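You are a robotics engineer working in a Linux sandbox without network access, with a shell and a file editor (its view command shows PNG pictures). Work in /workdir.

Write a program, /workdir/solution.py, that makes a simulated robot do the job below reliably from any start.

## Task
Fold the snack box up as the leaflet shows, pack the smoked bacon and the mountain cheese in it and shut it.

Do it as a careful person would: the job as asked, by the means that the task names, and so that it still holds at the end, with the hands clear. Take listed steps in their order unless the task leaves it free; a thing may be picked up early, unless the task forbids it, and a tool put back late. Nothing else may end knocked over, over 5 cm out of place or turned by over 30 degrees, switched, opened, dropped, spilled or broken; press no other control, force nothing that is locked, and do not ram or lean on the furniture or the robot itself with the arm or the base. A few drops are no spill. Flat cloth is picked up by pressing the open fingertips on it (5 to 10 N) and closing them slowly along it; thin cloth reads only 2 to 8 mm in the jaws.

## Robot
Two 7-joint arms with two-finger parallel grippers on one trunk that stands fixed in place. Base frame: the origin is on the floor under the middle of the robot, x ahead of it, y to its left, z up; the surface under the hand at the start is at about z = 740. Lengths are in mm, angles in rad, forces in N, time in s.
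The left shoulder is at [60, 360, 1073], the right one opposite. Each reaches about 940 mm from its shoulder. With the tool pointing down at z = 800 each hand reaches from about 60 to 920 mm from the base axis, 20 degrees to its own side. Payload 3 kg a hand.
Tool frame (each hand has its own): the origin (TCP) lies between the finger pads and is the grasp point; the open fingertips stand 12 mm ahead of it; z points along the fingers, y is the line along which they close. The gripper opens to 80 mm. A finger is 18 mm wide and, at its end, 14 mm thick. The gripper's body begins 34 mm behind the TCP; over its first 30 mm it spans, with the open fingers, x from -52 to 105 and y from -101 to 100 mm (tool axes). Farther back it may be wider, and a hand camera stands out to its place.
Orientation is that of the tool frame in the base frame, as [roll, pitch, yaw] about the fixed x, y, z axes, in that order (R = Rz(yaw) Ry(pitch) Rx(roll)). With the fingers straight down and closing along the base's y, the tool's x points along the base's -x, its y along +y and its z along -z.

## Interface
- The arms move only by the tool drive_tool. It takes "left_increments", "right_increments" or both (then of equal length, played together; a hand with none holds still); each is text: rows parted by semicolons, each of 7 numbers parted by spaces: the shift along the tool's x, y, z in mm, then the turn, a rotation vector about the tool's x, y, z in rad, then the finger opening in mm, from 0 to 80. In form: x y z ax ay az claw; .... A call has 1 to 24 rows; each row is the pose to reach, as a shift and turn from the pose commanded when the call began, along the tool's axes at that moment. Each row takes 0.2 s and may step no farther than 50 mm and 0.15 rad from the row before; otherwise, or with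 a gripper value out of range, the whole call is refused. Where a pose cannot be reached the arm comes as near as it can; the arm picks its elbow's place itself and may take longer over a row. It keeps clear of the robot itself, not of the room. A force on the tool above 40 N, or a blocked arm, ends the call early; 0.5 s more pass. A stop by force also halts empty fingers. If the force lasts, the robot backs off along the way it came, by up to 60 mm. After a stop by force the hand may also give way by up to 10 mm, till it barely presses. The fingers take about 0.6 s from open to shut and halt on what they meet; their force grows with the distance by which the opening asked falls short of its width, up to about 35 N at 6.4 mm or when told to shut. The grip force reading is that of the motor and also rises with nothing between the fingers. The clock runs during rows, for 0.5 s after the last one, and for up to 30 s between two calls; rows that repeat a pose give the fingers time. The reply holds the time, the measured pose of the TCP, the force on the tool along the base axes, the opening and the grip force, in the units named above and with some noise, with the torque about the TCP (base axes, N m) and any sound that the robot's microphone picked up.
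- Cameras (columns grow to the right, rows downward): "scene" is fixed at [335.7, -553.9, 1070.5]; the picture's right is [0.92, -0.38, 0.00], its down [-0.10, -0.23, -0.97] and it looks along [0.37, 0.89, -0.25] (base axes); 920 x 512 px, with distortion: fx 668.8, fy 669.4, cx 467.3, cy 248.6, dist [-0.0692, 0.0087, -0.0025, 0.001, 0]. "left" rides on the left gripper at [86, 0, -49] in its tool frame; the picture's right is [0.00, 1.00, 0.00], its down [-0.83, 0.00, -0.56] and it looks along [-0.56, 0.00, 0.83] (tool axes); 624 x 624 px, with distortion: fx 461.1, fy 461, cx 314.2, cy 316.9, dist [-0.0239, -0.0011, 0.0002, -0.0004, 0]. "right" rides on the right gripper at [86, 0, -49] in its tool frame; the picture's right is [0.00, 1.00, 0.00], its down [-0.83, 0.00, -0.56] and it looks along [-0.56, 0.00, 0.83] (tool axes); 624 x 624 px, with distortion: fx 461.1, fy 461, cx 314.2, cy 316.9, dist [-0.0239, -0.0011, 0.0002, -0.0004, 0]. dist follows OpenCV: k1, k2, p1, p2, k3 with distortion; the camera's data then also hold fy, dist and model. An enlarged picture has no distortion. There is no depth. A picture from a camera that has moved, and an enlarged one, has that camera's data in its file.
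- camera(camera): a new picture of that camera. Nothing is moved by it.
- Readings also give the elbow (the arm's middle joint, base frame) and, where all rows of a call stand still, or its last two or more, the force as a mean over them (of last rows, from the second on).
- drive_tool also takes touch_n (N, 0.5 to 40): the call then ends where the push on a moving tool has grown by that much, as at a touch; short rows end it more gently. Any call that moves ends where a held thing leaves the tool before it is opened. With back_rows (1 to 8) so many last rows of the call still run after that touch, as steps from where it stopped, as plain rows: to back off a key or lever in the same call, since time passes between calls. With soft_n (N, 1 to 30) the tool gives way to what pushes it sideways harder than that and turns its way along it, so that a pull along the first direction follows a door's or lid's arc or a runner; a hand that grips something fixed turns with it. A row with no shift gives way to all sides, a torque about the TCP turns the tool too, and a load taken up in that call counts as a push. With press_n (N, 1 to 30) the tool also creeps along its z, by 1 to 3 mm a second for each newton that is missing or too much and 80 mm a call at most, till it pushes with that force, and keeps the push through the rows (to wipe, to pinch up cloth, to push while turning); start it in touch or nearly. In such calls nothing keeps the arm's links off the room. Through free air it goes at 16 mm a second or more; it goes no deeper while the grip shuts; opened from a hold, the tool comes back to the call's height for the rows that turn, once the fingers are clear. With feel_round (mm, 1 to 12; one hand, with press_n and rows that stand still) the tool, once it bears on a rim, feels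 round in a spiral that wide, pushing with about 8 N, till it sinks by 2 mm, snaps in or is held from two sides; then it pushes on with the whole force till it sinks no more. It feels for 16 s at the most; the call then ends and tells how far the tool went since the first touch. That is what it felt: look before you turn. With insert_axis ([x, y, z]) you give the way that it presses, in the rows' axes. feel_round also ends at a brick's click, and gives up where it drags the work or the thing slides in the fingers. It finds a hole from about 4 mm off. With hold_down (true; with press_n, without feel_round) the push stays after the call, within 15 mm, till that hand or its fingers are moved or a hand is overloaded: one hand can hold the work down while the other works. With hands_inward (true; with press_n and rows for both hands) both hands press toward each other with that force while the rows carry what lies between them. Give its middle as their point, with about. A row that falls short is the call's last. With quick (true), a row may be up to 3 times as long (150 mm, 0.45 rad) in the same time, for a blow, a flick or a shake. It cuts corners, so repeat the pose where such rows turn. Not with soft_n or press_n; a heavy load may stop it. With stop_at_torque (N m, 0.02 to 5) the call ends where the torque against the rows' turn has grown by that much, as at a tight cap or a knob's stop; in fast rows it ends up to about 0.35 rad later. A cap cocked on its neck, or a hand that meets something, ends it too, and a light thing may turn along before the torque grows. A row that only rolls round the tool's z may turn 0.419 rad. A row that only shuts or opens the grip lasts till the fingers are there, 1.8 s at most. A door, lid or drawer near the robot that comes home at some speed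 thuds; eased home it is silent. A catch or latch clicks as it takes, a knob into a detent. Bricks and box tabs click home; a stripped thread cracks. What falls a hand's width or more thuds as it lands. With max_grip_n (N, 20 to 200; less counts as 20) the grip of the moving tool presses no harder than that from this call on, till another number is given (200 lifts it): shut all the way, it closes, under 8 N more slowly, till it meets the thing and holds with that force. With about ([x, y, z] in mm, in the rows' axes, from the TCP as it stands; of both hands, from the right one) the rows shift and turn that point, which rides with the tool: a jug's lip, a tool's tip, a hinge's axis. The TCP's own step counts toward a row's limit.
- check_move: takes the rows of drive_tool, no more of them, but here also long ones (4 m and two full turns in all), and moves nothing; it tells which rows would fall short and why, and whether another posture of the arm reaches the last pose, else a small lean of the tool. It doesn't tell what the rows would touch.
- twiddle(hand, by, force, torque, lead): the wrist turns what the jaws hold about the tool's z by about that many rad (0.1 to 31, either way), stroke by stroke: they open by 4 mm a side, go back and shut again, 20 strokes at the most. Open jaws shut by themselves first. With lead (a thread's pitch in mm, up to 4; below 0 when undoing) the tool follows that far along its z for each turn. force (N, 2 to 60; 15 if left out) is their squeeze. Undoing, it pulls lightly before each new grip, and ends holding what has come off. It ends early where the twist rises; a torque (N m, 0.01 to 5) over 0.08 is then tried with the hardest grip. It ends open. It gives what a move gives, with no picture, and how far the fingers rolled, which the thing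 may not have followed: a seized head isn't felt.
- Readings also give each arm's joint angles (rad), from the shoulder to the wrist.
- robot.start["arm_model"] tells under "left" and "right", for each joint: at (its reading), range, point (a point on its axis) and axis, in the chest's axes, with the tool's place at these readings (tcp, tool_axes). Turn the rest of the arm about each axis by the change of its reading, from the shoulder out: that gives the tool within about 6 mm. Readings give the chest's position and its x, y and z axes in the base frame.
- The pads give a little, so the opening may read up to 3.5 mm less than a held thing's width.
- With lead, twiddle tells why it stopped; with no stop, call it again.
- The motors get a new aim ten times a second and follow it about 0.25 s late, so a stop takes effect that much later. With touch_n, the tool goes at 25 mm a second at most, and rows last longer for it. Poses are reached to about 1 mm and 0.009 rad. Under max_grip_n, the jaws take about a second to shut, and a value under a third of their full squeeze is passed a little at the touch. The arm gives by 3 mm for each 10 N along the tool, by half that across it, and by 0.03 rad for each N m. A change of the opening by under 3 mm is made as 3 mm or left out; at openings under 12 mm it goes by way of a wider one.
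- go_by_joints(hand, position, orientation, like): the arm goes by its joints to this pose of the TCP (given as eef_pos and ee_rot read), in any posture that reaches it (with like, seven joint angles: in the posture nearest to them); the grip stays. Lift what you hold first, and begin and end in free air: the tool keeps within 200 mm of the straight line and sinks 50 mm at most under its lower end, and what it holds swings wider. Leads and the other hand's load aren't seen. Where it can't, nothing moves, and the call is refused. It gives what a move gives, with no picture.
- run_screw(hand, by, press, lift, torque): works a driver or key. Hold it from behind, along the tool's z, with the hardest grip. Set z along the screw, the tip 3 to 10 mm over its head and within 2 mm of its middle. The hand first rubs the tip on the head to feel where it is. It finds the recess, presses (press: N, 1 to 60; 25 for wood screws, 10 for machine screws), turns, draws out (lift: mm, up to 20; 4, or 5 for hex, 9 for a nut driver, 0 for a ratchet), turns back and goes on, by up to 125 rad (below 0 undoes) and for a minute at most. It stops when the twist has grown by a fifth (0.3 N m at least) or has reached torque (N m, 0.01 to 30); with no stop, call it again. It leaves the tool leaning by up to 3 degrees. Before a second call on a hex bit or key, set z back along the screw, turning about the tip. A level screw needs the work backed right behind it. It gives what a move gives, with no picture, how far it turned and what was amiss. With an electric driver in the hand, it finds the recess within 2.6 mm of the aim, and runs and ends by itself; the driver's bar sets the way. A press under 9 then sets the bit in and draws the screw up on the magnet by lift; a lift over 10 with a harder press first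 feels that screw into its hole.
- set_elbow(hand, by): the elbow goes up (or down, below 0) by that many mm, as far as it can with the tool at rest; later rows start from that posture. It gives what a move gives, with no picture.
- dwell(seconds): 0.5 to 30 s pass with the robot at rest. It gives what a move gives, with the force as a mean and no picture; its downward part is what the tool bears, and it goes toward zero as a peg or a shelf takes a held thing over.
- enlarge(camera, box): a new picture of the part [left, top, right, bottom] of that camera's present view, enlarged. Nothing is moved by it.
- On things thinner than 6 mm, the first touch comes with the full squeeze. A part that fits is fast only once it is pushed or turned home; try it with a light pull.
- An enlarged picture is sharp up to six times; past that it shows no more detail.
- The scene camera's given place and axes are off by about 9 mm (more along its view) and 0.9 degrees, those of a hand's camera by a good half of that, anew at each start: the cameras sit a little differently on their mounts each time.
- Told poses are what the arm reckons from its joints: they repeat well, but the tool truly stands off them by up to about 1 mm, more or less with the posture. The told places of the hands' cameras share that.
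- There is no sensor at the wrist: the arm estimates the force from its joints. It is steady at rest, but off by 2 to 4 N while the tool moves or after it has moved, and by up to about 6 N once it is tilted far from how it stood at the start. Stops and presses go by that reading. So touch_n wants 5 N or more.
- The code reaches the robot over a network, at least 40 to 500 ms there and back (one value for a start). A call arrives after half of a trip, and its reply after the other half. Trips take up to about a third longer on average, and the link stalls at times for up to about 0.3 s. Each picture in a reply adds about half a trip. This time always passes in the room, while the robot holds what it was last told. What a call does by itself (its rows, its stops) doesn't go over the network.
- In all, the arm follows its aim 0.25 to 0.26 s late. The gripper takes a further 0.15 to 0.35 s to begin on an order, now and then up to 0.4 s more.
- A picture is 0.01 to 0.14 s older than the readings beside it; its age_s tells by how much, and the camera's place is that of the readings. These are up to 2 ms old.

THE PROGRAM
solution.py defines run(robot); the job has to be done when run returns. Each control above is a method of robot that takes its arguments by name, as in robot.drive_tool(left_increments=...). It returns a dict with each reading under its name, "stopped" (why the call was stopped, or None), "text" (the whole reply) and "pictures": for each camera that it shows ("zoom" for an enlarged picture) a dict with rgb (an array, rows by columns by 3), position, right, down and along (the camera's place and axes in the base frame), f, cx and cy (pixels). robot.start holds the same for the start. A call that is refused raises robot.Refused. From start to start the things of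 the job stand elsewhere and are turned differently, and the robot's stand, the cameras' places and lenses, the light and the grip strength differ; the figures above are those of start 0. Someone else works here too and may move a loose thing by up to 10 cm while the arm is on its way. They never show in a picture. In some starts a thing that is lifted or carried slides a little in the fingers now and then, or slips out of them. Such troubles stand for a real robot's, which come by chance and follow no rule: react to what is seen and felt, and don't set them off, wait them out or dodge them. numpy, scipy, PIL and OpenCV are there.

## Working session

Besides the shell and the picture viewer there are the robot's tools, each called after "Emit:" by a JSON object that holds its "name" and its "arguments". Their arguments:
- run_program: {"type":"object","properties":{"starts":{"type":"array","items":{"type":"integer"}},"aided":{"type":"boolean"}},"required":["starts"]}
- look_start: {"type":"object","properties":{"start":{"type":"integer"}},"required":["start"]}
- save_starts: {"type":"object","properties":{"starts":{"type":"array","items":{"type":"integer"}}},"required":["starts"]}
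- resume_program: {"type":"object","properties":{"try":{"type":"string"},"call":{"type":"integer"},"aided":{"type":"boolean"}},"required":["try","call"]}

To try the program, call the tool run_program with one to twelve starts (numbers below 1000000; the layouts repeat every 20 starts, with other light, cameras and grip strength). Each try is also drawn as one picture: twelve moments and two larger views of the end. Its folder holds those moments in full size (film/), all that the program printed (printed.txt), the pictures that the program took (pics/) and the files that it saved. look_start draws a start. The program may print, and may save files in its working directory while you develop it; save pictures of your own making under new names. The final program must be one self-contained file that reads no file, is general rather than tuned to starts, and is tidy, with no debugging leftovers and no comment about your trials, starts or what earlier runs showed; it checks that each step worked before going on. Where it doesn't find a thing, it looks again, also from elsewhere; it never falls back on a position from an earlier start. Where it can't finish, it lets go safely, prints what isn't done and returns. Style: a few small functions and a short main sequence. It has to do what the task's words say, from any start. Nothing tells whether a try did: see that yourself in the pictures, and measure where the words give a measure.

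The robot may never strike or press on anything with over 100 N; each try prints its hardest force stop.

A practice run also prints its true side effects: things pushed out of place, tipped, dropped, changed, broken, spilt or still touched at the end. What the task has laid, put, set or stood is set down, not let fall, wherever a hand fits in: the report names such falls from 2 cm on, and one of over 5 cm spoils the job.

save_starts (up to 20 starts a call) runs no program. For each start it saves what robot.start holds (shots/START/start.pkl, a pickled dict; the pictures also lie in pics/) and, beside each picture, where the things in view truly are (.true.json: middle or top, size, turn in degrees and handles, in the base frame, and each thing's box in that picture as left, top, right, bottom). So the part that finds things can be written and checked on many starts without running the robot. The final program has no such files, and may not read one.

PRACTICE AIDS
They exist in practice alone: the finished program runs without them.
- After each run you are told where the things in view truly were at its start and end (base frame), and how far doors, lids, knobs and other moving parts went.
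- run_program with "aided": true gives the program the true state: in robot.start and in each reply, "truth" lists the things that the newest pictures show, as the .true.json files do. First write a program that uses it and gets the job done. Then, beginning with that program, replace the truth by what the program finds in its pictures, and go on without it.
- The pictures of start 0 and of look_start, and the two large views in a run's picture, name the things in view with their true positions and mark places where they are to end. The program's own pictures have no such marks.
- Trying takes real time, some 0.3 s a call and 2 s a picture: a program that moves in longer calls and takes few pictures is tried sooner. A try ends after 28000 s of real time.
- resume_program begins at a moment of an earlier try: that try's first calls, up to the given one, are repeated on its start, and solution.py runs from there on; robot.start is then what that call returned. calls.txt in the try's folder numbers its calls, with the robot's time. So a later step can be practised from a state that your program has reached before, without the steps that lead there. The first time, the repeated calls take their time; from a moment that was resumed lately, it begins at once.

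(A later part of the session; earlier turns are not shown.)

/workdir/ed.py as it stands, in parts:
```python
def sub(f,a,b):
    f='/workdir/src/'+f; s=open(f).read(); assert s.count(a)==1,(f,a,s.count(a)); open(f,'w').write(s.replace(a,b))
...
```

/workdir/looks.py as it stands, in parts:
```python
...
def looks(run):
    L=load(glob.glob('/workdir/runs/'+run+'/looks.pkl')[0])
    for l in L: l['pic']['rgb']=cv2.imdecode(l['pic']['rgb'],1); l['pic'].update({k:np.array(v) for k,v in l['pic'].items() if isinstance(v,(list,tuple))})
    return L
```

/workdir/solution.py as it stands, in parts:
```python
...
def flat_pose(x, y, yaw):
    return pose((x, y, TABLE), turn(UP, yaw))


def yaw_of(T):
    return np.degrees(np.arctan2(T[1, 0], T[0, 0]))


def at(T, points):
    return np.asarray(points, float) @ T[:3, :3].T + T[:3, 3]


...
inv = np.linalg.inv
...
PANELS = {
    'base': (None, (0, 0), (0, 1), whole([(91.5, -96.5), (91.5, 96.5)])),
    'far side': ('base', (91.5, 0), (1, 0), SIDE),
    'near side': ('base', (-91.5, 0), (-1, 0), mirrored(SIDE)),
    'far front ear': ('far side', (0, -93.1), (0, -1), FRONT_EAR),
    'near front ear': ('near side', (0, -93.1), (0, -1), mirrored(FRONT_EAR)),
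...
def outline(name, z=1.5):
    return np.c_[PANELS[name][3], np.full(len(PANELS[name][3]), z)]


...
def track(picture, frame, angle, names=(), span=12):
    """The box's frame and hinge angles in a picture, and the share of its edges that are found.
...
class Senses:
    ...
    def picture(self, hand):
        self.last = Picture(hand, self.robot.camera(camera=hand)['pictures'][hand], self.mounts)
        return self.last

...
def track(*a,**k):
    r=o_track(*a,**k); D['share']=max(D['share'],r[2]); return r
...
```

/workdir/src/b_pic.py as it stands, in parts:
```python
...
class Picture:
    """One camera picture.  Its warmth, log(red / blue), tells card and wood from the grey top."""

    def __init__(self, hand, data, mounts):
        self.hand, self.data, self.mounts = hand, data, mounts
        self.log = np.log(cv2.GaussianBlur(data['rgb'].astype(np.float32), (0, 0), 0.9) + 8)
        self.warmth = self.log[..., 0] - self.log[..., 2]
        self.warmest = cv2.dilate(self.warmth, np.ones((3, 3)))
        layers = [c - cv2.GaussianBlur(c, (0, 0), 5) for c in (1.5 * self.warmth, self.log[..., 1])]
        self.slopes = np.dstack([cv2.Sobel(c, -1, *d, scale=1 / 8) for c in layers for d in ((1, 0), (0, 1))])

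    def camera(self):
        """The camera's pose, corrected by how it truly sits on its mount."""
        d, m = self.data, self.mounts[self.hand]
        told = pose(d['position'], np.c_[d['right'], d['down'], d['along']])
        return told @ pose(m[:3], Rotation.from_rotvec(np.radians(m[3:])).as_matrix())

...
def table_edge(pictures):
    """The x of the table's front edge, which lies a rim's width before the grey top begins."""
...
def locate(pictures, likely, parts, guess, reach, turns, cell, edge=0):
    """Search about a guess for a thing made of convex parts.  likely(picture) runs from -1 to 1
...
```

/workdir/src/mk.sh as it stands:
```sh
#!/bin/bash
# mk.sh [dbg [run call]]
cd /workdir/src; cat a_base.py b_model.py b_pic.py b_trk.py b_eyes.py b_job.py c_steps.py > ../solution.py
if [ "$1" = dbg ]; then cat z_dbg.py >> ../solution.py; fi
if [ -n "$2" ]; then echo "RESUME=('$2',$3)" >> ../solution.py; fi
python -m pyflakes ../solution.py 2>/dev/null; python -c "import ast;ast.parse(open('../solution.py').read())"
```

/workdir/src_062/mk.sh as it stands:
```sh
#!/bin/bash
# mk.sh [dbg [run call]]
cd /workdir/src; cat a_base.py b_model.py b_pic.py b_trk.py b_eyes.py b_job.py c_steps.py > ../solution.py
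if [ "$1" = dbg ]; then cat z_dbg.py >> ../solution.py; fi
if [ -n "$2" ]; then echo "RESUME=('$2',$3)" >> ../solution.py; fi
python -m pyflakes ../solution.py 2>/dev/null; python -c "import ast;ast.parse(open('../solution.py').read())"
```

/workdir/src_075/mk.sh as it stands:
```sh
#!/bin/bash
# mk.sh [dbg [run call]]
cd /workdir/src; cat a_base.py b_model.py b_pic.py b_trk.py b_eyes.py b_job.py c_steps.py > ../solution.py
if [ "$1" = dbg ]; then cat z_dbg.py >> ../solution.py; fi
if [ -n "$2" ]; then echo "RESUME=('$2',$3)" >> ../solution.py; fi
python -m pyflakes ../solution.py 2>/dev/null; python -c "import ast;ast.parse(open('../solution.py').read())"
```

```bash
cd /workdir && cp solution.py /tmp/old.py && python - <<'E'
from ed import *
sub('b_pic.py',"""        self.warmth = self.log[..., 0] - self.log[..., 2]
""","""        warmth = self.log[..., 0] - self.log[..., 2]
        self.warmth = warmth - np.float32(np.percentile(warmth[warmth > -0.45], 6) + 0.07)
""")
sub('b_pic.py','''"""One camera picture.  Its warmth, log(red / blue), tells card and wood from the grey top."""''','''"""One camera picture.  Its warmth, log(red / blue) less the colour cast, tells card and wood
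    from the grey top."""''')
E
src/mk.sh dbg; cat > ev6.py <<'E'
# ev6.py file globs: tracker + survey errors on logged looks
import sys,glob,cv2,numpy as np; from looks import looks
from multiprocessing import Pool
exec(open(sys.argv[1]).read().split('# ======')[0]); cv2.setNumThreads(1)
np.set_printoptions(precision=2,suppress=True,linewidth=200)
def one(d):
    out=[]; L=looks(d[5:])
    S=[Picture(l['hand'],l['pic'],l['mounts']) for l in L if l['tag']=='survey']; sv=None
    if S:
        e=table_edge(S); b,fit=locate(S,warm,[outline(n) for n in PANELS],flat_pose(560,40,0),400,range(-90,91,3),5,e+22); F=next(l['frame'] for l in L if l['frame'] is not None)
        sv=(e-L[-1]['edge'],np.linalg.norm(b[:2,3]-F[:2,3]),fit)
    for i,l in enumerate(L):
        if l['tag'] not in('look','find') or l['frame'] is None: continue
        F0,A0=l['prior']
        if abs(A0['back wall']-l['angle']['back wall'])>8 or abs(A0['front wall']-l['angle']['front wall'])>8: continue
        P=Picture(l['hand'],l['pic'],l['mounts']); F,A,sh=track(P,F0,A0,l['names'],20 if l['tag']=='find' else 12)
        q=at(inv(F),P.camera()[:3,3])*(0,1,0); q[1]=np.clip(q[1],-100,300); G=l['frame']
        out.append((d[5:],i,l['tag'],l['names'],np.r_[np.abs(at(F,q)-at(G,q)).max(),abs(yaw_of(inv(G)@F)),max([abs(A[n]-l['angle'][n]) for n in l['names'] if n in l['truth']]+[0]),sh]))
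    return out,sv
if __name__=='__main__':
    O=Pool(8).map(one,sorted(sum((glob.glob('runs/'+g) for g in sys.argv[2:]),[]))); R=sum((o[0] for o in O),[]); E=np.array([r[4] for r in R]); print(len(E))
    V=np.array([o[1] for o in O if o[1]]); print('survey',V.min(0),V.max(0))
    print(np.percentile(E,(0,1,50,95,99,100),axis=0))
    for r in R:
        if r[4][0]>4 or r[4][1]>2 or r[4][2]>8 or r[4][3]<.48: print(*r)
E
nproc; time (for f in /tmp/old.py solution.py; do OMP_NUM_THREADS=1 python ev6.py $f '068_*' '075_*' '077_*'; done)
```

```text
2
681
survey [-6.    1.32  1.23] [ 9.   10.08  1.82]
[[ 0.03  0.    0.    0.05]
 [ 0.06  0.    0.    0.47]
 [ 0.9   0.11  0.    0.7 ]
 [ 2.13  0.43  4.    0.84]
 [ 2.94  0.79 11.54  0.87]
 [13.95  1.7  19.54  0.91]]
068_start11 25 look ('near front ear',) [1.99 0.05 1.59 0.47]
068_start11 41 look () [9.74 0.21 0.   0.05]
068_start11 44 look () [4.24 0.27 0.   0.06]
068_start11 47 look () [13.95  0.42  0.    0.07]
068_start11 50 look () [11.49  0.47  0.    0.06]
068_start11 53 look () [10.34  1.7   0.    0.07]
068_start15 22 look () [2.13 0.14 0.   0.48]
068_start15 34 find ('front wall', 'wall top') [1.43 0.16 9.64 0.51]
068_start15 35 find ('front wall', 'wall top') [ 1.04  0.19 11.39  0.53]
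068_start15 36 find ('front wall', 'wall top') [ 1.3   0.29 13.04  0.49]
068_start15 37 find ('front wall', 'wall top') [ 1.31  0.11 12.61  0.65]
068_start15 38 find ('front wall', 'wall top') [ 1.34  0.24 12.29  0.51]
068_start15 39 find ('front wall', 'wall top') [ 0.94  0.03 12.24  0.66]
068_start15 40 find ('front wall', 'wall top') [ 1.28  0.19 16.23  0.49]
068_start15 41 find ('front wall', 'wall top') [ 1.37  0.05 12.16  0.66]
068_start16 25 look ('near front ear',) [2.58 0.01 1.21 0.47]
068_start16 36 look () [1.15 0.12 0.   0.48]
068_start16 38 look () [1.06 0.   0.   0.48]
068_start8 23 look ('near back ear',) [0.31 0.05 4.85 0.47]
075_start11 25 look ('near front ear',) [1.95 0.18 2.1  0.47]
075_start23 29 find ('front wall', 'wall top') [ 0.8   0.03 19.54  0.65]
075_start29 25 look ('near front ear',) [1.07 0.03 1.28 0.46]
075_start29 27 find ('front wall', 'wall top') [0.31 0.13 8.45 0.7 ]
077_start1018 25 look ('far front ear',) [0.67 0.22 0.64 0.47]
681
survey [-5.    1.32  1.23] [ 9.   10.08  1.82]
[[ 0.03  0.    0.    0.05]
 [ 0.06  0.    0.    0.47]
 [ 0.9   0.11  0.    0.71]
 [ 2.13  0.43  4.    0.84]
 [ 2.9   0.73 11.54  0.87]
 [13.96  1.69 19.54  0.91]]
068_start11 25 look ('near front ear',) [1.99 0.04 1.58 0.47]
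068_start11 41 look () [9.74 0.21 0.   0.05]
068_start11 44 look () [3.96 0.06 0.   0.07]
068_start11 47 look () [13.96  0.41  0.    0.07]
068_start11 50 look () [12.59  0.68  0.    0.07]
068_start11 53 look () [10.32  1.69  0.    0.07]
068_start15 17 look ('near side',) [2.42 0.29 0.94 0.48]
068_start15 22 look () [2.11 0.13 0.   0.47]
068_start15 34 find ('front wall', 'wall top') [1.43 0.16 9.64 0.51]
068_start15 35 find ('front wall', 'wall top') [ 1.04  0.19 11.39  0.53]
068_start15 36 find ('front wall', 'wall top') [ 1.3   0.3  13.    0.49]
068_start15 37 find ('front wall', 'wall top') [ 1.31  0.11 12.61  0.65]
068_start15 38 find ('front wall', 'wall top') [ 1.34  0.24 12.29  0.51]
068_start15 39 find ('front wall', 'wall top') [ 0.94  0.03 12.24  0.66]
068_start15 40 find ('front wall', 'wall top') [ 1.28  0.19 16.24  0.49]
068_start15 41 find ('front wall', 'wall top') [ 1.37  0.05 12.16  0.66]
068_start16 25 look ('near front ear',) [2.58 0.01 1.22 0.47]
068_start16 36 look () [1.15 0.12 0.   0.48]
068_start16 38 look () [1.06 0.   0.   0.48]
068_start8 23 look ('near back ear',) [0.29 0.05 4.68 0.47]
075_start11 25 look ('near front ear',) [1.95 0.18 2.09 0.47]
075_start23 29 find ('front wall', 'wall top') [ 0.8   0.03 19.54  0.65]
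075_start29 25 look ('near front ear',) [1.06 0.03 1.28 0.47]
075_start29 27 find ('front wall', 'wall top') [0.31 0.13 8.44 0.7 ]
real	6m51.721s
user	12m13.056s
sys	0m45.378s
```

```bash
cd /workdir && ls && wc -l src/*.py && cat src/mk.sh && cat q.sh
```

```text
ang.py
calls.py
dev
ed.py
ev.py
ev2.py
ev3.py
ev4.py
ev4s.py
ev5.py
ev5s.py
ev6.py
f3.py
f4.py
fo.py
fr.py
fr2.py
geo.py
lap.py
lay.py
lifts.py
looks.py
mont.py
pics
q.sh
queue.txt
runs
shots
show.py
solution.py
solution_076.py
src
src_062
src_075
start0
stat_.py
tab.py
view
vis.py
w1.py
worst.py
  263 src/a_base.py
   67 src/b_aided.py
  117 src/b_eyes.py
   52 src/b_job.py
   17 src/b_log.py
   64 src/b_model.py
  124 src/b_pic.py
  180 src/b_trk.py
  563 src/c_steps.py
   22 src/chk.py
   42 src/fake.py
   25 src/off.py
   11 src/t_chk.py
   13 src/t_lid.py
   18 src/t_lock.py
  139 src/z_dbg.py
 1717 total
#!/bin/bash
# mk.sh [dbg [run call]]
cd /workdir/src; cat a_base.py b_model.py b_pic.py b_trk.py b_eyes.py b_job.py c_steps.py > ../solution.py
if [ "$1" = dbg ]; then cat z_dbg.py >> ../solution.py; fi
if [ -n "$2" ]; then echo "RESUME=('$2',$3)" >> ../solution.py; fi
python -m pyflakes ../solution.py 2>/dev/null; python -c "import ast;ast.parse(open('../solution.py').read())"
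#!/bin/bash
# q.sh line... : debug build whose runs pop their settings from queue.txt
cd /workdir; src/mk.sh dbg; printf '%s\n' "$@" > queue.txt
echo "Q=open('/workdir/queue.txt').read().strip().split('\n'); exec(Q[0]); open('/workdir/queue.txt','w').write('\n'.join(Q[1:])); print(Q[0])" >> solution.py
```

```bash
cd /workdir && cat src/c_steps.py
```

```text
# ---------------------------------------------------------------- folding

def retry(job, what, act, done, *hinges):
    """Act until done() holds.  After a snag the hands stand back, and the box is looked at afresh."""
    for tries in range(7):
        try:
            if tries and done():
                return
            if tries < 6:
                act()
        except Snag as snag:
            print('%s: %s' % (what, snag))
            job.stand_back()
            job.find_box(*hinges)
    raise GiveUp(what)


def roomy(job, x):
    """x, or if that leaves the left arm no room at the near side, a place well in from the table's edge."""
    return x if x > 478 else max(490, job.arms.edge + 172)


def square_up(job, x, slack=10):
    """Drag the blank with both hands to x, square to the table and clear of the board."""
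    arms = job.arms
    goal = flat_pose(x, max(job.board_side + 258, 130), 0)
    too_far = np.clip(np.linalg.norm(at(arms.frame, (0, -135, 0)) - SHOULDER['right']) - 780, 0, 72)
    grips = {'left': ((0, 190, 3), facing(180, 15, 70)), 'right': ((-too_far, -135, 3), facing(180, 20, 280))}

    def on_card(hand, z, frame):
        spot, R = grips[hand]
        return inv(arms.frame) @ tips_at(at(frame, spot) + UP * z, R)

    def act():
        job.release()
        arms.go(**{h: arms.hover(h, on_card(h, 0, arms.frame), 0, 150) for h in HANDS})
        job.look('left')
        arms.go(**{h: arms.hop(h, on_card(h, 6, arms.frame), 0) for h in HANDS})
        arms.go(**{h: [on_card(h, -7, arms.frame)] for h in HANDS}, step=2)
        n = int(np.linalg.norm(at(goal, BLANK) - at(arms.frame, BLANK), axis=1).max() / 8) + 1
        frames = [between(arms.frame, goal, 1.06 * k / n) for k in range(1, n + 1)]
        arms.go(**{h: [on_card(h, -7, frame) for frame in frames] for h in HANDS})
        arms.frame = goal
        arms.go(**{h: arms.rise(h, 25)[:1] for h in HANDS}, step=8)
        job.park('right')
        job.find_box()

    if not job.is_at(goal, 0, slack):
        retry(job, 'squaring up the blank', act, lambda: job.is_at(goal, 0, slack))


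def lift_panel(job, name, R, hinge, out, depth, top, wait):
    """Lift a panel by its edge with one left fingertip and bend it over to the angle top.

    R(angle) is the hand's orientation.  A flat panel is first raised a little by friction,
    which leaves a gap under its edge for a second stroke.
    """
    arms, hinge, out = job.arms, vec(*hinge, 0), vec(*out, 0)

    def place(r, z, a=0):
        return corner_at(hinge + out * r + UP * z, R(a), -out)

    def under(a, lap, floor, squeeze=3):
        if a > 90:
            return place((depth - 10) * cos(a) - 1.5 * sin(a), 1.5 + (depth - 12.5) * sin(a) + 1.5 * cos(a), a)
        lap = np.interp(a, (30, 80), (lap, 11))
        ramp = min(R(a)[:, 2] @ out / R(a)[2, 2], cos(a) / sin(a + 0.1))
        r = depth * cos(a) + 1.5 * sin(a) - np.interp(a, (25, 60), (squeeze, 3)) - lap * ramp
        return place(r, max(depth * sin(a) - lap, floor), a)

    def stroke(start, end, *how):
        return [under(a, *how) for a in np.arange(start, end, 190 / depth)]

    above = shifted(place(depth + 6, 0), -160 * R(0)[:, 2])
    arms.go(left=arms.hover('left', above, 0))
    job.look('left')
    if job.angle[name] < 15:
        squeeze, z = arms.catch_edge('left', lambda squeeze, z: place(depth - squeeze, z), -out, 13)
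        arms.go(left=stroke(4, 29, max(0.5, -z), z, squeeze))
        arms.go(left=[place(depth + 4, 15), place(depth + 4, 2), place(depth - squeeze + 1, z + 1.5)], step=4)
        arms.go(left=stroke(4, min(top, 91), 5, z + 1.5, squeeze - 1))
    else:
        arms.go(left=arms.hop('left', place(depth + 7, 6), 0, 70))
        arms.go(left=stroke(14, min(top, 91), 7, 5, 5), step=5)
    if top > 90:
        arms.go(left=[under(a, 0, 0) for a in (*range(96, top, 6), top, top)])
        arms.wait(wait)
    arms.go(left=[under(a, 12, 0) for a in range(top, max(top // 2 - 10, 15), -10)])
    job.expect(name, top)
    arms.go(left=arms.rise('left', 65) + [above, None], step=20)
    if top > 90:
        job.look('left', name)


def fold_sides(job):
    """A leaning hand can pin close to the lifting one but does not fit between two upright walls,
    so the near side is begun with one hold and finished with another."""
    far_x = job.arms.edge + 112
    near_x = roomy(job, far_x)

    def bend(name, pin, force, su, v, top):
        job.pin('right', pin, 80, force)
        lift_panel(job, name, lambda a: LEFT_BACK, (91.5 * su, v), (su, 0), 47.5, top, 6)

    def far():
        square_up(job, far_x)
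        bend('far side', tips_at((-55, -22, 3), RIGHT_BACK, 80), 14, 1, 22, 154)

    def near():
        square_up(job, near_x, 12)
        if job.angle['near side'] < 30:
            job.angle['near side'] = 0
            bend('near side', tips_at((-16, -25, 3), RIGHT_BACK, 80), 21, -1, 22, 55)
        bend('near side', tips_at((-10, -56, 3), facing(180, 10, 0), 80), 18, -1, 66, 156)

    retry(job, 'the far side', far, lambda: job.angle['far side'] > 76, 'far side')
    retry(job, 'the near side', near, lambda: job.angle['near side'] > 76, 'near side')
    return near_x


def turn_ear(job, hand, name, R, su, sv, top=145):
    """Sweep an ear inward about its hinge.  The push starts low and far out, or the side would
    lean in and jam the ear on the card below."""
    arms, tips = job.arms, fingertips(R)

    def behind(a, off=0):
        lean = 32 / np.tan(np.radians(job.angle[PANELS[name][0]])) * np.interp(a, (0, 90), (0.4, 1))
        hinge = vec(su * (91.5 + lean), sv * 93.1, np.interp(a, (40, 90), (13, 27)))
        p = hinge + np.interp(a, (0, 60, 140), (55, 44, 38)) * vec(-su * sin(a), sv * cos(a), 0)
        return against(tips_at(p, R), tips, p, vec(su * cos(a), sv * sin(a), 0), -1.5 - off)

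    arms.go(**{hand: arms.hover(hand, behind(0, 28), 0, 120)})
    job.look(hand, name)
    start = int(min(job.angle[name], 0))
    arms.go(**{hand: arms.hop(hand, behind(start, 20), 0)})
    arms.go(**{hand: [behind(a) for a in (*range(start, top, 10), top, top)]}, step=8)
    arms.wait(4)
    arms.go(**{hand: [behind(a) for a in range(top, top - 80, -15)] + [None]})
    job.expect(name, top)
    arms.go(**{hand: arms.rise(hand, 120)}, step=20)
    job.look(hand, name)


def fold_ears(job, x):
    def act(name, su, sv):
        square_up(job, x, 35)
        if sv > 0:
            job.pin('right', FRONT_PIN, 80)
            turn_ear(job, 'left', name, rolled(8), su, sv)
        else:
            job.pin('left', BACK_PIN, 80)
            turn_ear(job, 'right', name, rolled(-12), su, sv)

    for name, su, sv in (('near back ear', -1, 1), ('far back ear', 1, 1),
                         ('far front ear', 1, -1), ('near front ear', -1, -1)):
        retry(job, 'the ' + name, lambda: act(name, su, sv), lambda: job.angle[name] > 72, name)


def curl(slope):
    """The inner wall's hinge when that wall has this slope, the directions along the wall and
    into its outer face, and how the right hand leans for it."""
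    wall, top, _ = (np.interp(slope, CURL.sum(1), angles) for angles in CURL.cumsum(1).T)
    hinge = vec(0, -96.5 - 48.1 * cos(wall) - 6.9 * cos(top), 1.5 + 48.1 * sin(wall) + 6.9 * sin(top))
    R = rolled(-np.interp(slope, (85, 140, 160, 200, 245), (0, 32, 32, 25, 0)))
    return hinge, vec(0, -cos(slope), sin(slope)), vec(0, sin(slope), cos(slope)), R


def behind_front(slope, lap, opening=0, depth=4, floor=3):
    """The leading finger behind the inner wall, lap short of its edge."""
    hinge, along, inward, R = curl(slope)
    p = hinge + 46.5 * along + ((0, depth, -lap) if slope < 90 else (depth - 1.5) * inward - lap * along)
    return corner_at((0, p[1], max(p[2], floor)), R, (0, 1), opening)


def astride(slope, r, slack):
    """One finger r along the inner wall, the other just outside the front wall."""
    hinge, along, inward, R = curl(slope)
    inner, across = hinge + r * along + inward * np.interp(slope, (154, 180), (-0.5, 1.5)), R[:, 1]
    opening = (inner[1] + 98 + slack) / across[1]
    return [(pose(inner - across * opening / 2 - R[:, 2] * 12, R), opening), None, None]


def pull_front(arms):
    """Where the wall top has taken all the bending, draw the front wall up by the pinched inner wall."""
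    way = [pose((0, -97.5 - 48.1 * cos(a), 31 + 48.1 * sin(a)), rolled(0)) for a in range(10, 51, 4)]
    arms.go(right=arms.hop('right', shifted(way[0], (0, -22, 0)), 64))
    arms.go(right=[(way[0], 20), (None, 0), None, None] + way + [(None, 50), None, None], step=4, max_grip_n=20)


def raise_front(job, x):
    """Lift the chain of front wall, wall top and inner wall until it stays curled.  The base is
    pinned while the creases first give, or it would tip and leave all the bending to the wall top."""
    arms, start = job.arms, behind_front(0, 1.5, depth=-6, floor=0)

    def prise():
        squeeze, z = arms.catch_edge('right', lambda squeeze, z: shifted(start, (0, 6 + squeeze, z)), (0, 1, 0), 11)
        arms.go(right=[behind_front(a, 2.5, 0, np.interp(a, (0, 75), (squeeze, 2.5)), z) for a in np.arange(3, 53, 3.5)])
        arms.go(right=[behind_front(a, 2.5, 0, 3) for a in range(45, 9, -7)], step=8)

    def stroke(lap, top, floor):
        arms.go(right=[shifted(start, UP * floor), None], step=10)
        arms.go(right=[behind_front(a, lap, floor=floor) for a in (6, 6, *range(6, top + 1, 6))], step=8)
        arms.go(right=[behind_front(a, lap, floor=floor) for a in range(top - 15, top // 3, -15)], step=15)

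    def act():
        square_up(job, x, 20)
        job.pin('left', BASE_PIN, 80, 17)
        arms.go(right=arms.hover('right', start, 0, 120))
        job.look('right')
        if job.angle['wall top'] < 15:
            prise()
        kinked = job.angle['wall top'] > job.angle['front wall'] + 25
        if kinked:
            pull_front(arms)
        else:
            stroke(7, 96, 3)
        job.pin('left', LEANING_PIN, 80, 17)
        arms.go(right=arms.hover('right', start, 0, 100))
        stroke(26 if kinked else 13, 150, 12)
        job.angle.update({'front wall': 40, 'wall top': 34, 'inner wall': 2})
        job.release()
        job.park('right')
        job.find_box('front wall', 'wall top')

    retry(job, 'raising the front wall', act, lambda: job.angle['front wall'] > 21, 'front wall', 'wall top')


def roll_front(job):
    """Stand the front wall up and roll the inner wall over between the fingers.  The wall is
    eased back before that, or it would hold the ears under the inner wall like a prop."""
    arms = job.arms
    arms.go(right=arms.hop('right', shifted(behind_front(105, 11, 52), (0, -50, 0)), 52, 100), step=25)
    arms.go(right=[behind_front(a, 11, 52) for a in np.linspace(105, 150, 8)], step=8)
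    arms.go(right=astride(151, 34, 6) + astride(154, 32.5, 5) + astride(168, 32.5, 4), step=5, max_grip_n=20)
    for slope in (182, 196):
        arms.attempt(right=astride(slope, 32, 3), step=3)


def close_front(job):
    """Pinch the double wall shut.  Its tabs drag on the base, so that can take a few goes."""
    arms = job.arms
    for _ in range(5):
        for slope, r in ((210, 31), (225, 31), (240, 40), (250, 40)):
            arms.attempt(right=astride(slope, r, 1), step=4)
        arms.attempt(right=[(on_front(23), 0), None, None] + rocking(23, 6))
        if 4 < arms.width('right') < 14 and arms.tip_height('right') < 20:
            return
    raise Snag('the double wall does not close')


def rocking(z, tilt):
    return [on_front(z, a) for a in (tilt, tilt, -tilt, -tilt, 0, 0)]


def press_tabs(job):
    """Press the tabs home with the palm, rocking so that the pads slip, until they click."""
    arms, z = job.arms, 14
    for tilt in (4, 4, 4, 4, 6, 6):
        arms.attempt(right=rocking(z, tilt), step=4)
        if 'click' in arms.heard:
            return
        z = max(2, z - np.clip((29 - arms.force('right')[2]) / 2, 0, 4))
    raise Snag('the tabs do not click home')


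def lock_front(job):
    def act():
        job.pin('left', LEANING_PIN, 80, 17)
        job.arms.heard = ''
        roll_front(job)
        close_front(job)
        press_tabs(job)
        job.angle.update({'front wall': 89.5, 'wall top': 88, 'inner wall': 91.5, 'far side': 89.3, 'near side': 89.3,
                          'far front ear': 89.6, 'near front ear': 89.6})
        let_go_front(job)

    retry(job, 'locking the front wall', act, lambda: job.angle['inner wall'] > 85, 'front wall', 'wall top')


def on_front(z, tilt=0):
    """The right hand astride the double wall; below z = 19 its palm bears on the wall's top."""
    return pose((0, -93.5, z), turn((0, 1, 0), tilt) @ rolled(0))


def pinch_front(job):
    """Take the locked front wall between the right fingers."""
    arms = job.arms
    job.release()
    job.park('left')
    arms.go(right=arms.hover('right', ABOVE_FRONT, 40))
    arms.straighten('right')
    job.look('right')
    arms.go(right=arms.hop('right', on_front(20), 40) + [(None, 0), None, None], max_grip_n=20)
    if not 4 < arms.width('right') < 14:
        raise Snag('the front wall is not between the fingers')


def let_go_front(job):
    """A pinch works the tabs upward, so the palm seats them as the hand leaves."""
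    arms = job.arms
    arms.attempt(right=[on_front(16), (None, 30), None, None], step=6)
    arms.attempt(right=[(on_front(11), 30), None], step=3)
    push = max(arms.force('right')[2], 5)
    arms.attempt(right=[on_front(17.5 - np.clip(6.5 * 26 / push, 6.5, 14)), None], step=3)
    arms.attempt(right=[on_front(24), on_front(70)], step=12)
    job.release()
    job.park('left')
    arms.go(right=[ABOVE_FRONT, None])
    job.look('right')


def slide_box(job, x, slack=10):
    """Bring the box to x and close to the board, where the right hand reaches the lid."""
    arms = job.arms
    goal = flat_pose(x, job.board_side + 132, 0)

    def act():
        pinch_front(job)
        arms.go(right=[inv(arms.frame) @ goal @ arms.now('right')], step=12)
        arms.frame = goal
        let_go_front(job)

    if not job.is_at(goal, 200, slack):
        retry(job, 'sliding the box', act, lambda: job.is_at(goal, 200, slack))


def crease_lid(job):
    """The wings are bent until they stay square.  The flap keeps its spring: it holds the lid shut."""
    far_x = job.arms.edge + 102
    near_x = roomy(job, far_x)

    def crease(name, x, least, u, force, *how):
        def act():
            slide_box(job, x)
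            job.pin('right', tips_at((u, 203, 3), RIGHT_BACK, 72), 72, force)
            lift_panel(job, name, *how)

        retry(job, 'the ' + name, act, lambda: job.angle[name] > least, name)

    crease('far wing', far_x, 81, -10, 14, lambda a: LEFT_BACK, (87, 255), (1, 0), 39, 158, 5)
    crease('near wing', near_x, 81, 10, 21, lambda a: LEFT_BACK, (-87, 255), (-1, 0), 39, 158, 5)
    crease('flap', near_x, 45, 0, 16, lambda a: rolled(np.interp(a, (30, 90), (0, 22))), (35, 327.5), (0, 1), 40, 123, 0.5)
    return near_x


# ---------------------------------------------------------------- lid and food

def on_lid(wall, slope, d):
    """The point d along the lid, with the back wall at one angle and the lid at that slope."""
    return vec(0, 96.5 + 48 * cos(wall) + d * cos(slope), 1.5 + 48 * sin(wall) + d * sin(slope))


def raise_lid(job):
    """Swing the lid up by its flap and keep it in line with the back wall, so that only the wall's
    crease is broken in.  Later that one then gives first, and the wings clear the ears."""
    arms = job.arms

    def by_flap(wall):
        slope = wall + np.interp(wall, (0, 15), (0, 6))
        flap = slope + np.interp(slope, (0, 70), (80, 45))
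        edge = on_lid(wall, slope, np.interp(wall, (0, 50), (183, 188)))
        return pose(edge + 24 * vec(0, cos(flap), sin(flap)), rolled(90 - flap))

    def act():
        pinch_front(job)
        start = job.angle['back wall'] + 0.8 * job.angle['lid']
        arms.go(left=arms.hover('left', by_flap(start), 44, 30 + job.headroom()))
        job.look('left')
        arms.go(left=arms.hop('left', shifted(by_flap(start), (0, 4, 0)), 44))
        arms.go(left=[(by_flap(start), 0), None, None], step=8, max_grip_n=20)
        if arms.width('left') < 1:
            raise Snag('the flap is not between the fingers')
        arms.go(left=[by_flap(a) for a in np.arange(start + 2, 77, 4)], step=20)
        arms.wait(5)
        arms.go(left=[by_flap(a) for a in range(70, 29, -5)])
        T = arms.now('left')
        clear = shifted(T, -60 * T[:3, 2])
        arms.go(left=[(None, 40), None, None, clear, shifted(clear, (0, 100, 0))], step=15)
        job.angle.update({'back wall': 24, 'lid': 3})
        let_go_front(job)
        job.park('right')
        job.find_box('back wall', 'lid')

    retry(job, 'raising the lid', act, lambda: job.angle['back wall'] + job.angle['lid'] > 19, 'back wall', 'lid')


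def over_food(food, z, twirl=0):
    """The right hand square to a pack, closing across it, with the fingertips z above its middle."""
    x, y, upright = food[:3, 2]
    lean = np.degrees(np.arccos(upright)) * (cos(35) < upright < cos(10))
    R = facing((yaw_of(food) + twirl - 115) % 180 + 115, lean, np.degrees(np.arctan2(y, x)))
    return pose(food[:3, 3] - R[:, 2] * (z + 12), R)


def sight(job, name, food):
    """Look at a pack once more from right above it, since it may have been moved."""
    for _ in range(3):
        job.arms.go(right=job.arms.hover('right', over_food(food, 115), 66, 120))
        job.picture('right')
        was, food = food, job.see_food(name, food)
        if food is None:
            break
        if np.linalg.norm(food[:2, 3] - was[:2, 3]) < 15:
            return food
    raise Snag('it is not where it was')


def reach_down(arms, food, z, opening, twirl=0):
    """Lower the fingertips to z above a pack's middle, or until they touch; returns how far short they are."""
    T = over_food(food, z, twirl)
    arms.go(right=arms.hop('right', over_food(food, 46, twirl), opening, 100))
    arms.attempt(right=[T], step=3, touch_n=7)
    return arms.now('right')[2, 3] - T[2, 3]


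def nudge(arms, food, goal):
    """Slide a pack a little way toward a place, with two fingertips on its top."""
    reach_down(arms, food, 0, 50, 90)
    way, yaw = goal[:2, 3] - food[:2, 3], (yaw_of(goal) - yaw_of(food) + 90) % 180 - 90
    share = min(1, 45 / (np.linalg.norm(way) + 1))
    pressed = shifted(arms.now('right'), -2.5 * UP)
    arms.go(right=[pressed, None, nudged(np.eye(4), *way * share, yaw * share, food[:3, 3]) @ pressed, None], step=4)
    arms.go(right=arms.rise('right', 100), step=15)


def carry(arms, seat):
    arms.go(right=[(None, 0), None, None], max_grip_n=20)
    if not 42 < arms.width('right') < 60:
        raise Snag('it is not between the fingers')
    arms.go(right=arms.hop('right', over_food(seat, 9), 0, 68), step=25)
    if arms.width('right') < 42:
        raise Snag('it slipped out')
    arms.attempt(right=[over_food(seat, -5.5)], step=3, touch_n=8)
    arms.go(right=[(None, arms.width('right') + 10), None, None] + arms.rise('right', 90), step=15)


def pack(job, name, v):
    """Set a pack of food down across the box at v.  One that has slipped onto its edge, or to
    where the fingers find no room, is first slid clear."""
    arms, seat, places = job.arms, pose((0, v, 12.5)), []

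    def in_seat():
        job.view('right', STEEP, (0, v - 30), 260)
        job.look('right')
        food = job.see_food(name, seat)
        return food is not None and np.abs(food - seat)[:3, 3].max() < 14 and np.abs(np.diag(food)).min() > cos(15)

    def act():
        job.park('left')
        places.append(job.find_food(name))
        food = sight(job, name, places[-1])
        if food[2, 2] < cos(35) or reach_down(arms, food, -5, 66) > 7:
            return nudge(arms, food, seat if np.abs(food[:2, 3]).max() < 90 else places[0])
        carry(arms, seat)
        if in_seat():
            job.packed += (name,)

    retry(job, 'packing the ' + name, act, lambda: name in job.packed)


def push_lid(wall, slope, d, lean, depth=0.5):
    """The leading finger of the open left hand on the lid's outer face."""
    p, R = on_lid(wall, slope, d), rolled(lean)
    finger = vec(*[(0, y, 12) for y in (-54, -40)]) @ R.T
    return against(corner_at(p, R, (0, -1), 80), finger, p, vec(0, sin(slope), -cos(slope)), depth)


def swing_lid(slope):
    return push_lid(90, slope, np.interp(slope, (134, 160), (64, 90)), np.interp(slope, (134, 160, 180), (40, 25, 15)),
                    np.interp(slope, (134, 160, 170, 180), (0.5, -1, -1, 1)))


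def push_flap(slope, out, lap):
    """The right fingers, almost upright, against the edge of the flap as it stands out from plumb."""
    edge = on_lid(90, slope, 183) - 40 * vec(0, sin(out), cos(out))
    return corner_at((0, edge[1] - 1.5 + 0.2 * lap, max(edge[2] - lap, 55)), facing(270, 12, 270), (0, 1), 60)


def stand_back_wall(job, stop):
    """Lift the lid by its edge, then push low on it: the back wall has to stand before the wings
    can pass the ears.  The right hand keeps the box from sliding."""
    arms = job.arms

    def finger(r, a, lean):
        return corner_at((0, 96.5 + r * cos(a), r * sin(a)), rolled(lean), (0, -1), 80)

    entry = finger(205, 18, 30)
    arms.go(right=arms.hop('right', shifted(stop, (0, -14, 0)), 80) + [None, shifted(stop, (0, -6, 0)), stop])
    arms.go(left=[(shifted(entry, (0, 80, 60)), 80), None, shifted(entry, (0, 80, 0)), None, entry], step=20)
    arms.go(left=[finger(205, a, np.interp(a, (18, 30), (30, 40))) for a in np.arange(21, 93, 3.9)], step=15)
    arms.go(left=[push_lid(78, 94, 54, 40)], step=10)
    arms.go(left=[push_lid(min(92, 78 + 28 * s), 94 + 40 * s, 54 + 10 * s, 40) for s in np.linspace(0, 1, 11)], step=8)


def tuck_lid(job, stop):
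    """Swing the lid down while the right hand folds the flap in behind the front wall."""
    arms = job.arms
    arms.go(left=[swing_lid(a) for a in range(134, 155, 2)], step=15)
    ready = shifted(push_flap(161, 60, 8), (0, -12, 0))
    arms.go(right=[shifted(stop, (0, -50, 0)), shifted(stop, (0, -80, 70)), pose((0, -250, 125), rolled(-30)),
                   (shifted(ready, (0, -70, 30)), 60), None])
    arms.go(left=[swing_lid(a) for a in (156, 158, 160, 161)], right=[ready, None], step=20)
    arms.go(right=[push_flap(161, a, np.interp(a, (0, 25), (0, 8))) for a in range(60, -7, -5)], step=8)
    slopes = range(162, 172)
    arms.go(left=[swing_lid(a) for a in slopes], right=[push_flap(a, np.interp(a, (168, 171), (-5, 0)), 0) for a in slopes])
    arms.go(right=[shifted(arms.now('right'), (0, -40, 10))], step=8)
    arms.go(left=[swing_lid(a) for a in (172, 174, 176, 178, 180, 180)])
    arms.go(left=[shifted(arms.now('left'), (0, 20, 150))], right=[shifted(arms.now('right'), (0, -60, 80))], step=10)


def shut(job, x):
    stop = corner_at((0, -99, 43), facing(90, 58, 270), (0, 1), 80)

    def act():
        slide_box(job, x, 20)
        job.park('left')
        stand_back_wall(job, stop)
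        tuck_lid(job, stop)
        job.angle.update({'back wall': 89, 'lid': 92, 'flap': 87, 'far back ear': 90, 'near back ear': 90})
        job.park('right')
        job.arms.wait(3)
        job.find_box('back wall', 'lid')

    def is_shut():
        """The last few degrees show only from the side."""
        if job.angle['back wall'] + job.angle['lid'] < 160:
            return False
        job.park('left')
        job.view('right', facing(270, 20, 270), (0, -50), 320)
        job.look('right', 'lid')
        return job.angle['back wall'] > 80 and job.angle['back wall'] + job.angle['lid'] > 177

    retry(job, 'shutting the lid', act, is_shut, 'back wall', 'lid')


def find_things(job):
    for _ in range(3):
        try:
            return job.survey()
        except Snag as snag:
            print('finding the things: %s' % snag)
    raise GiveUp('finding the things')


def run(robot):
    job = Job(robot)
    try:
        find_things(job)
        x = fold_sides(job)
        fold_ears(job, x)
        raise_front(job, x)
        lock_front(job)
        x = crease_lid(job)
        raise_lid(job)
        pack(job, 'bacon', 49)
        pack(job, 'cheese', -28)
        shut(job, x)
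        print('The box is folded, packed and shut.')
    except (GiveUp, Snag, robot.Refused) as what:
        job.stand_back()
        print('Not done: %s, and all that follows it.' % what)
```

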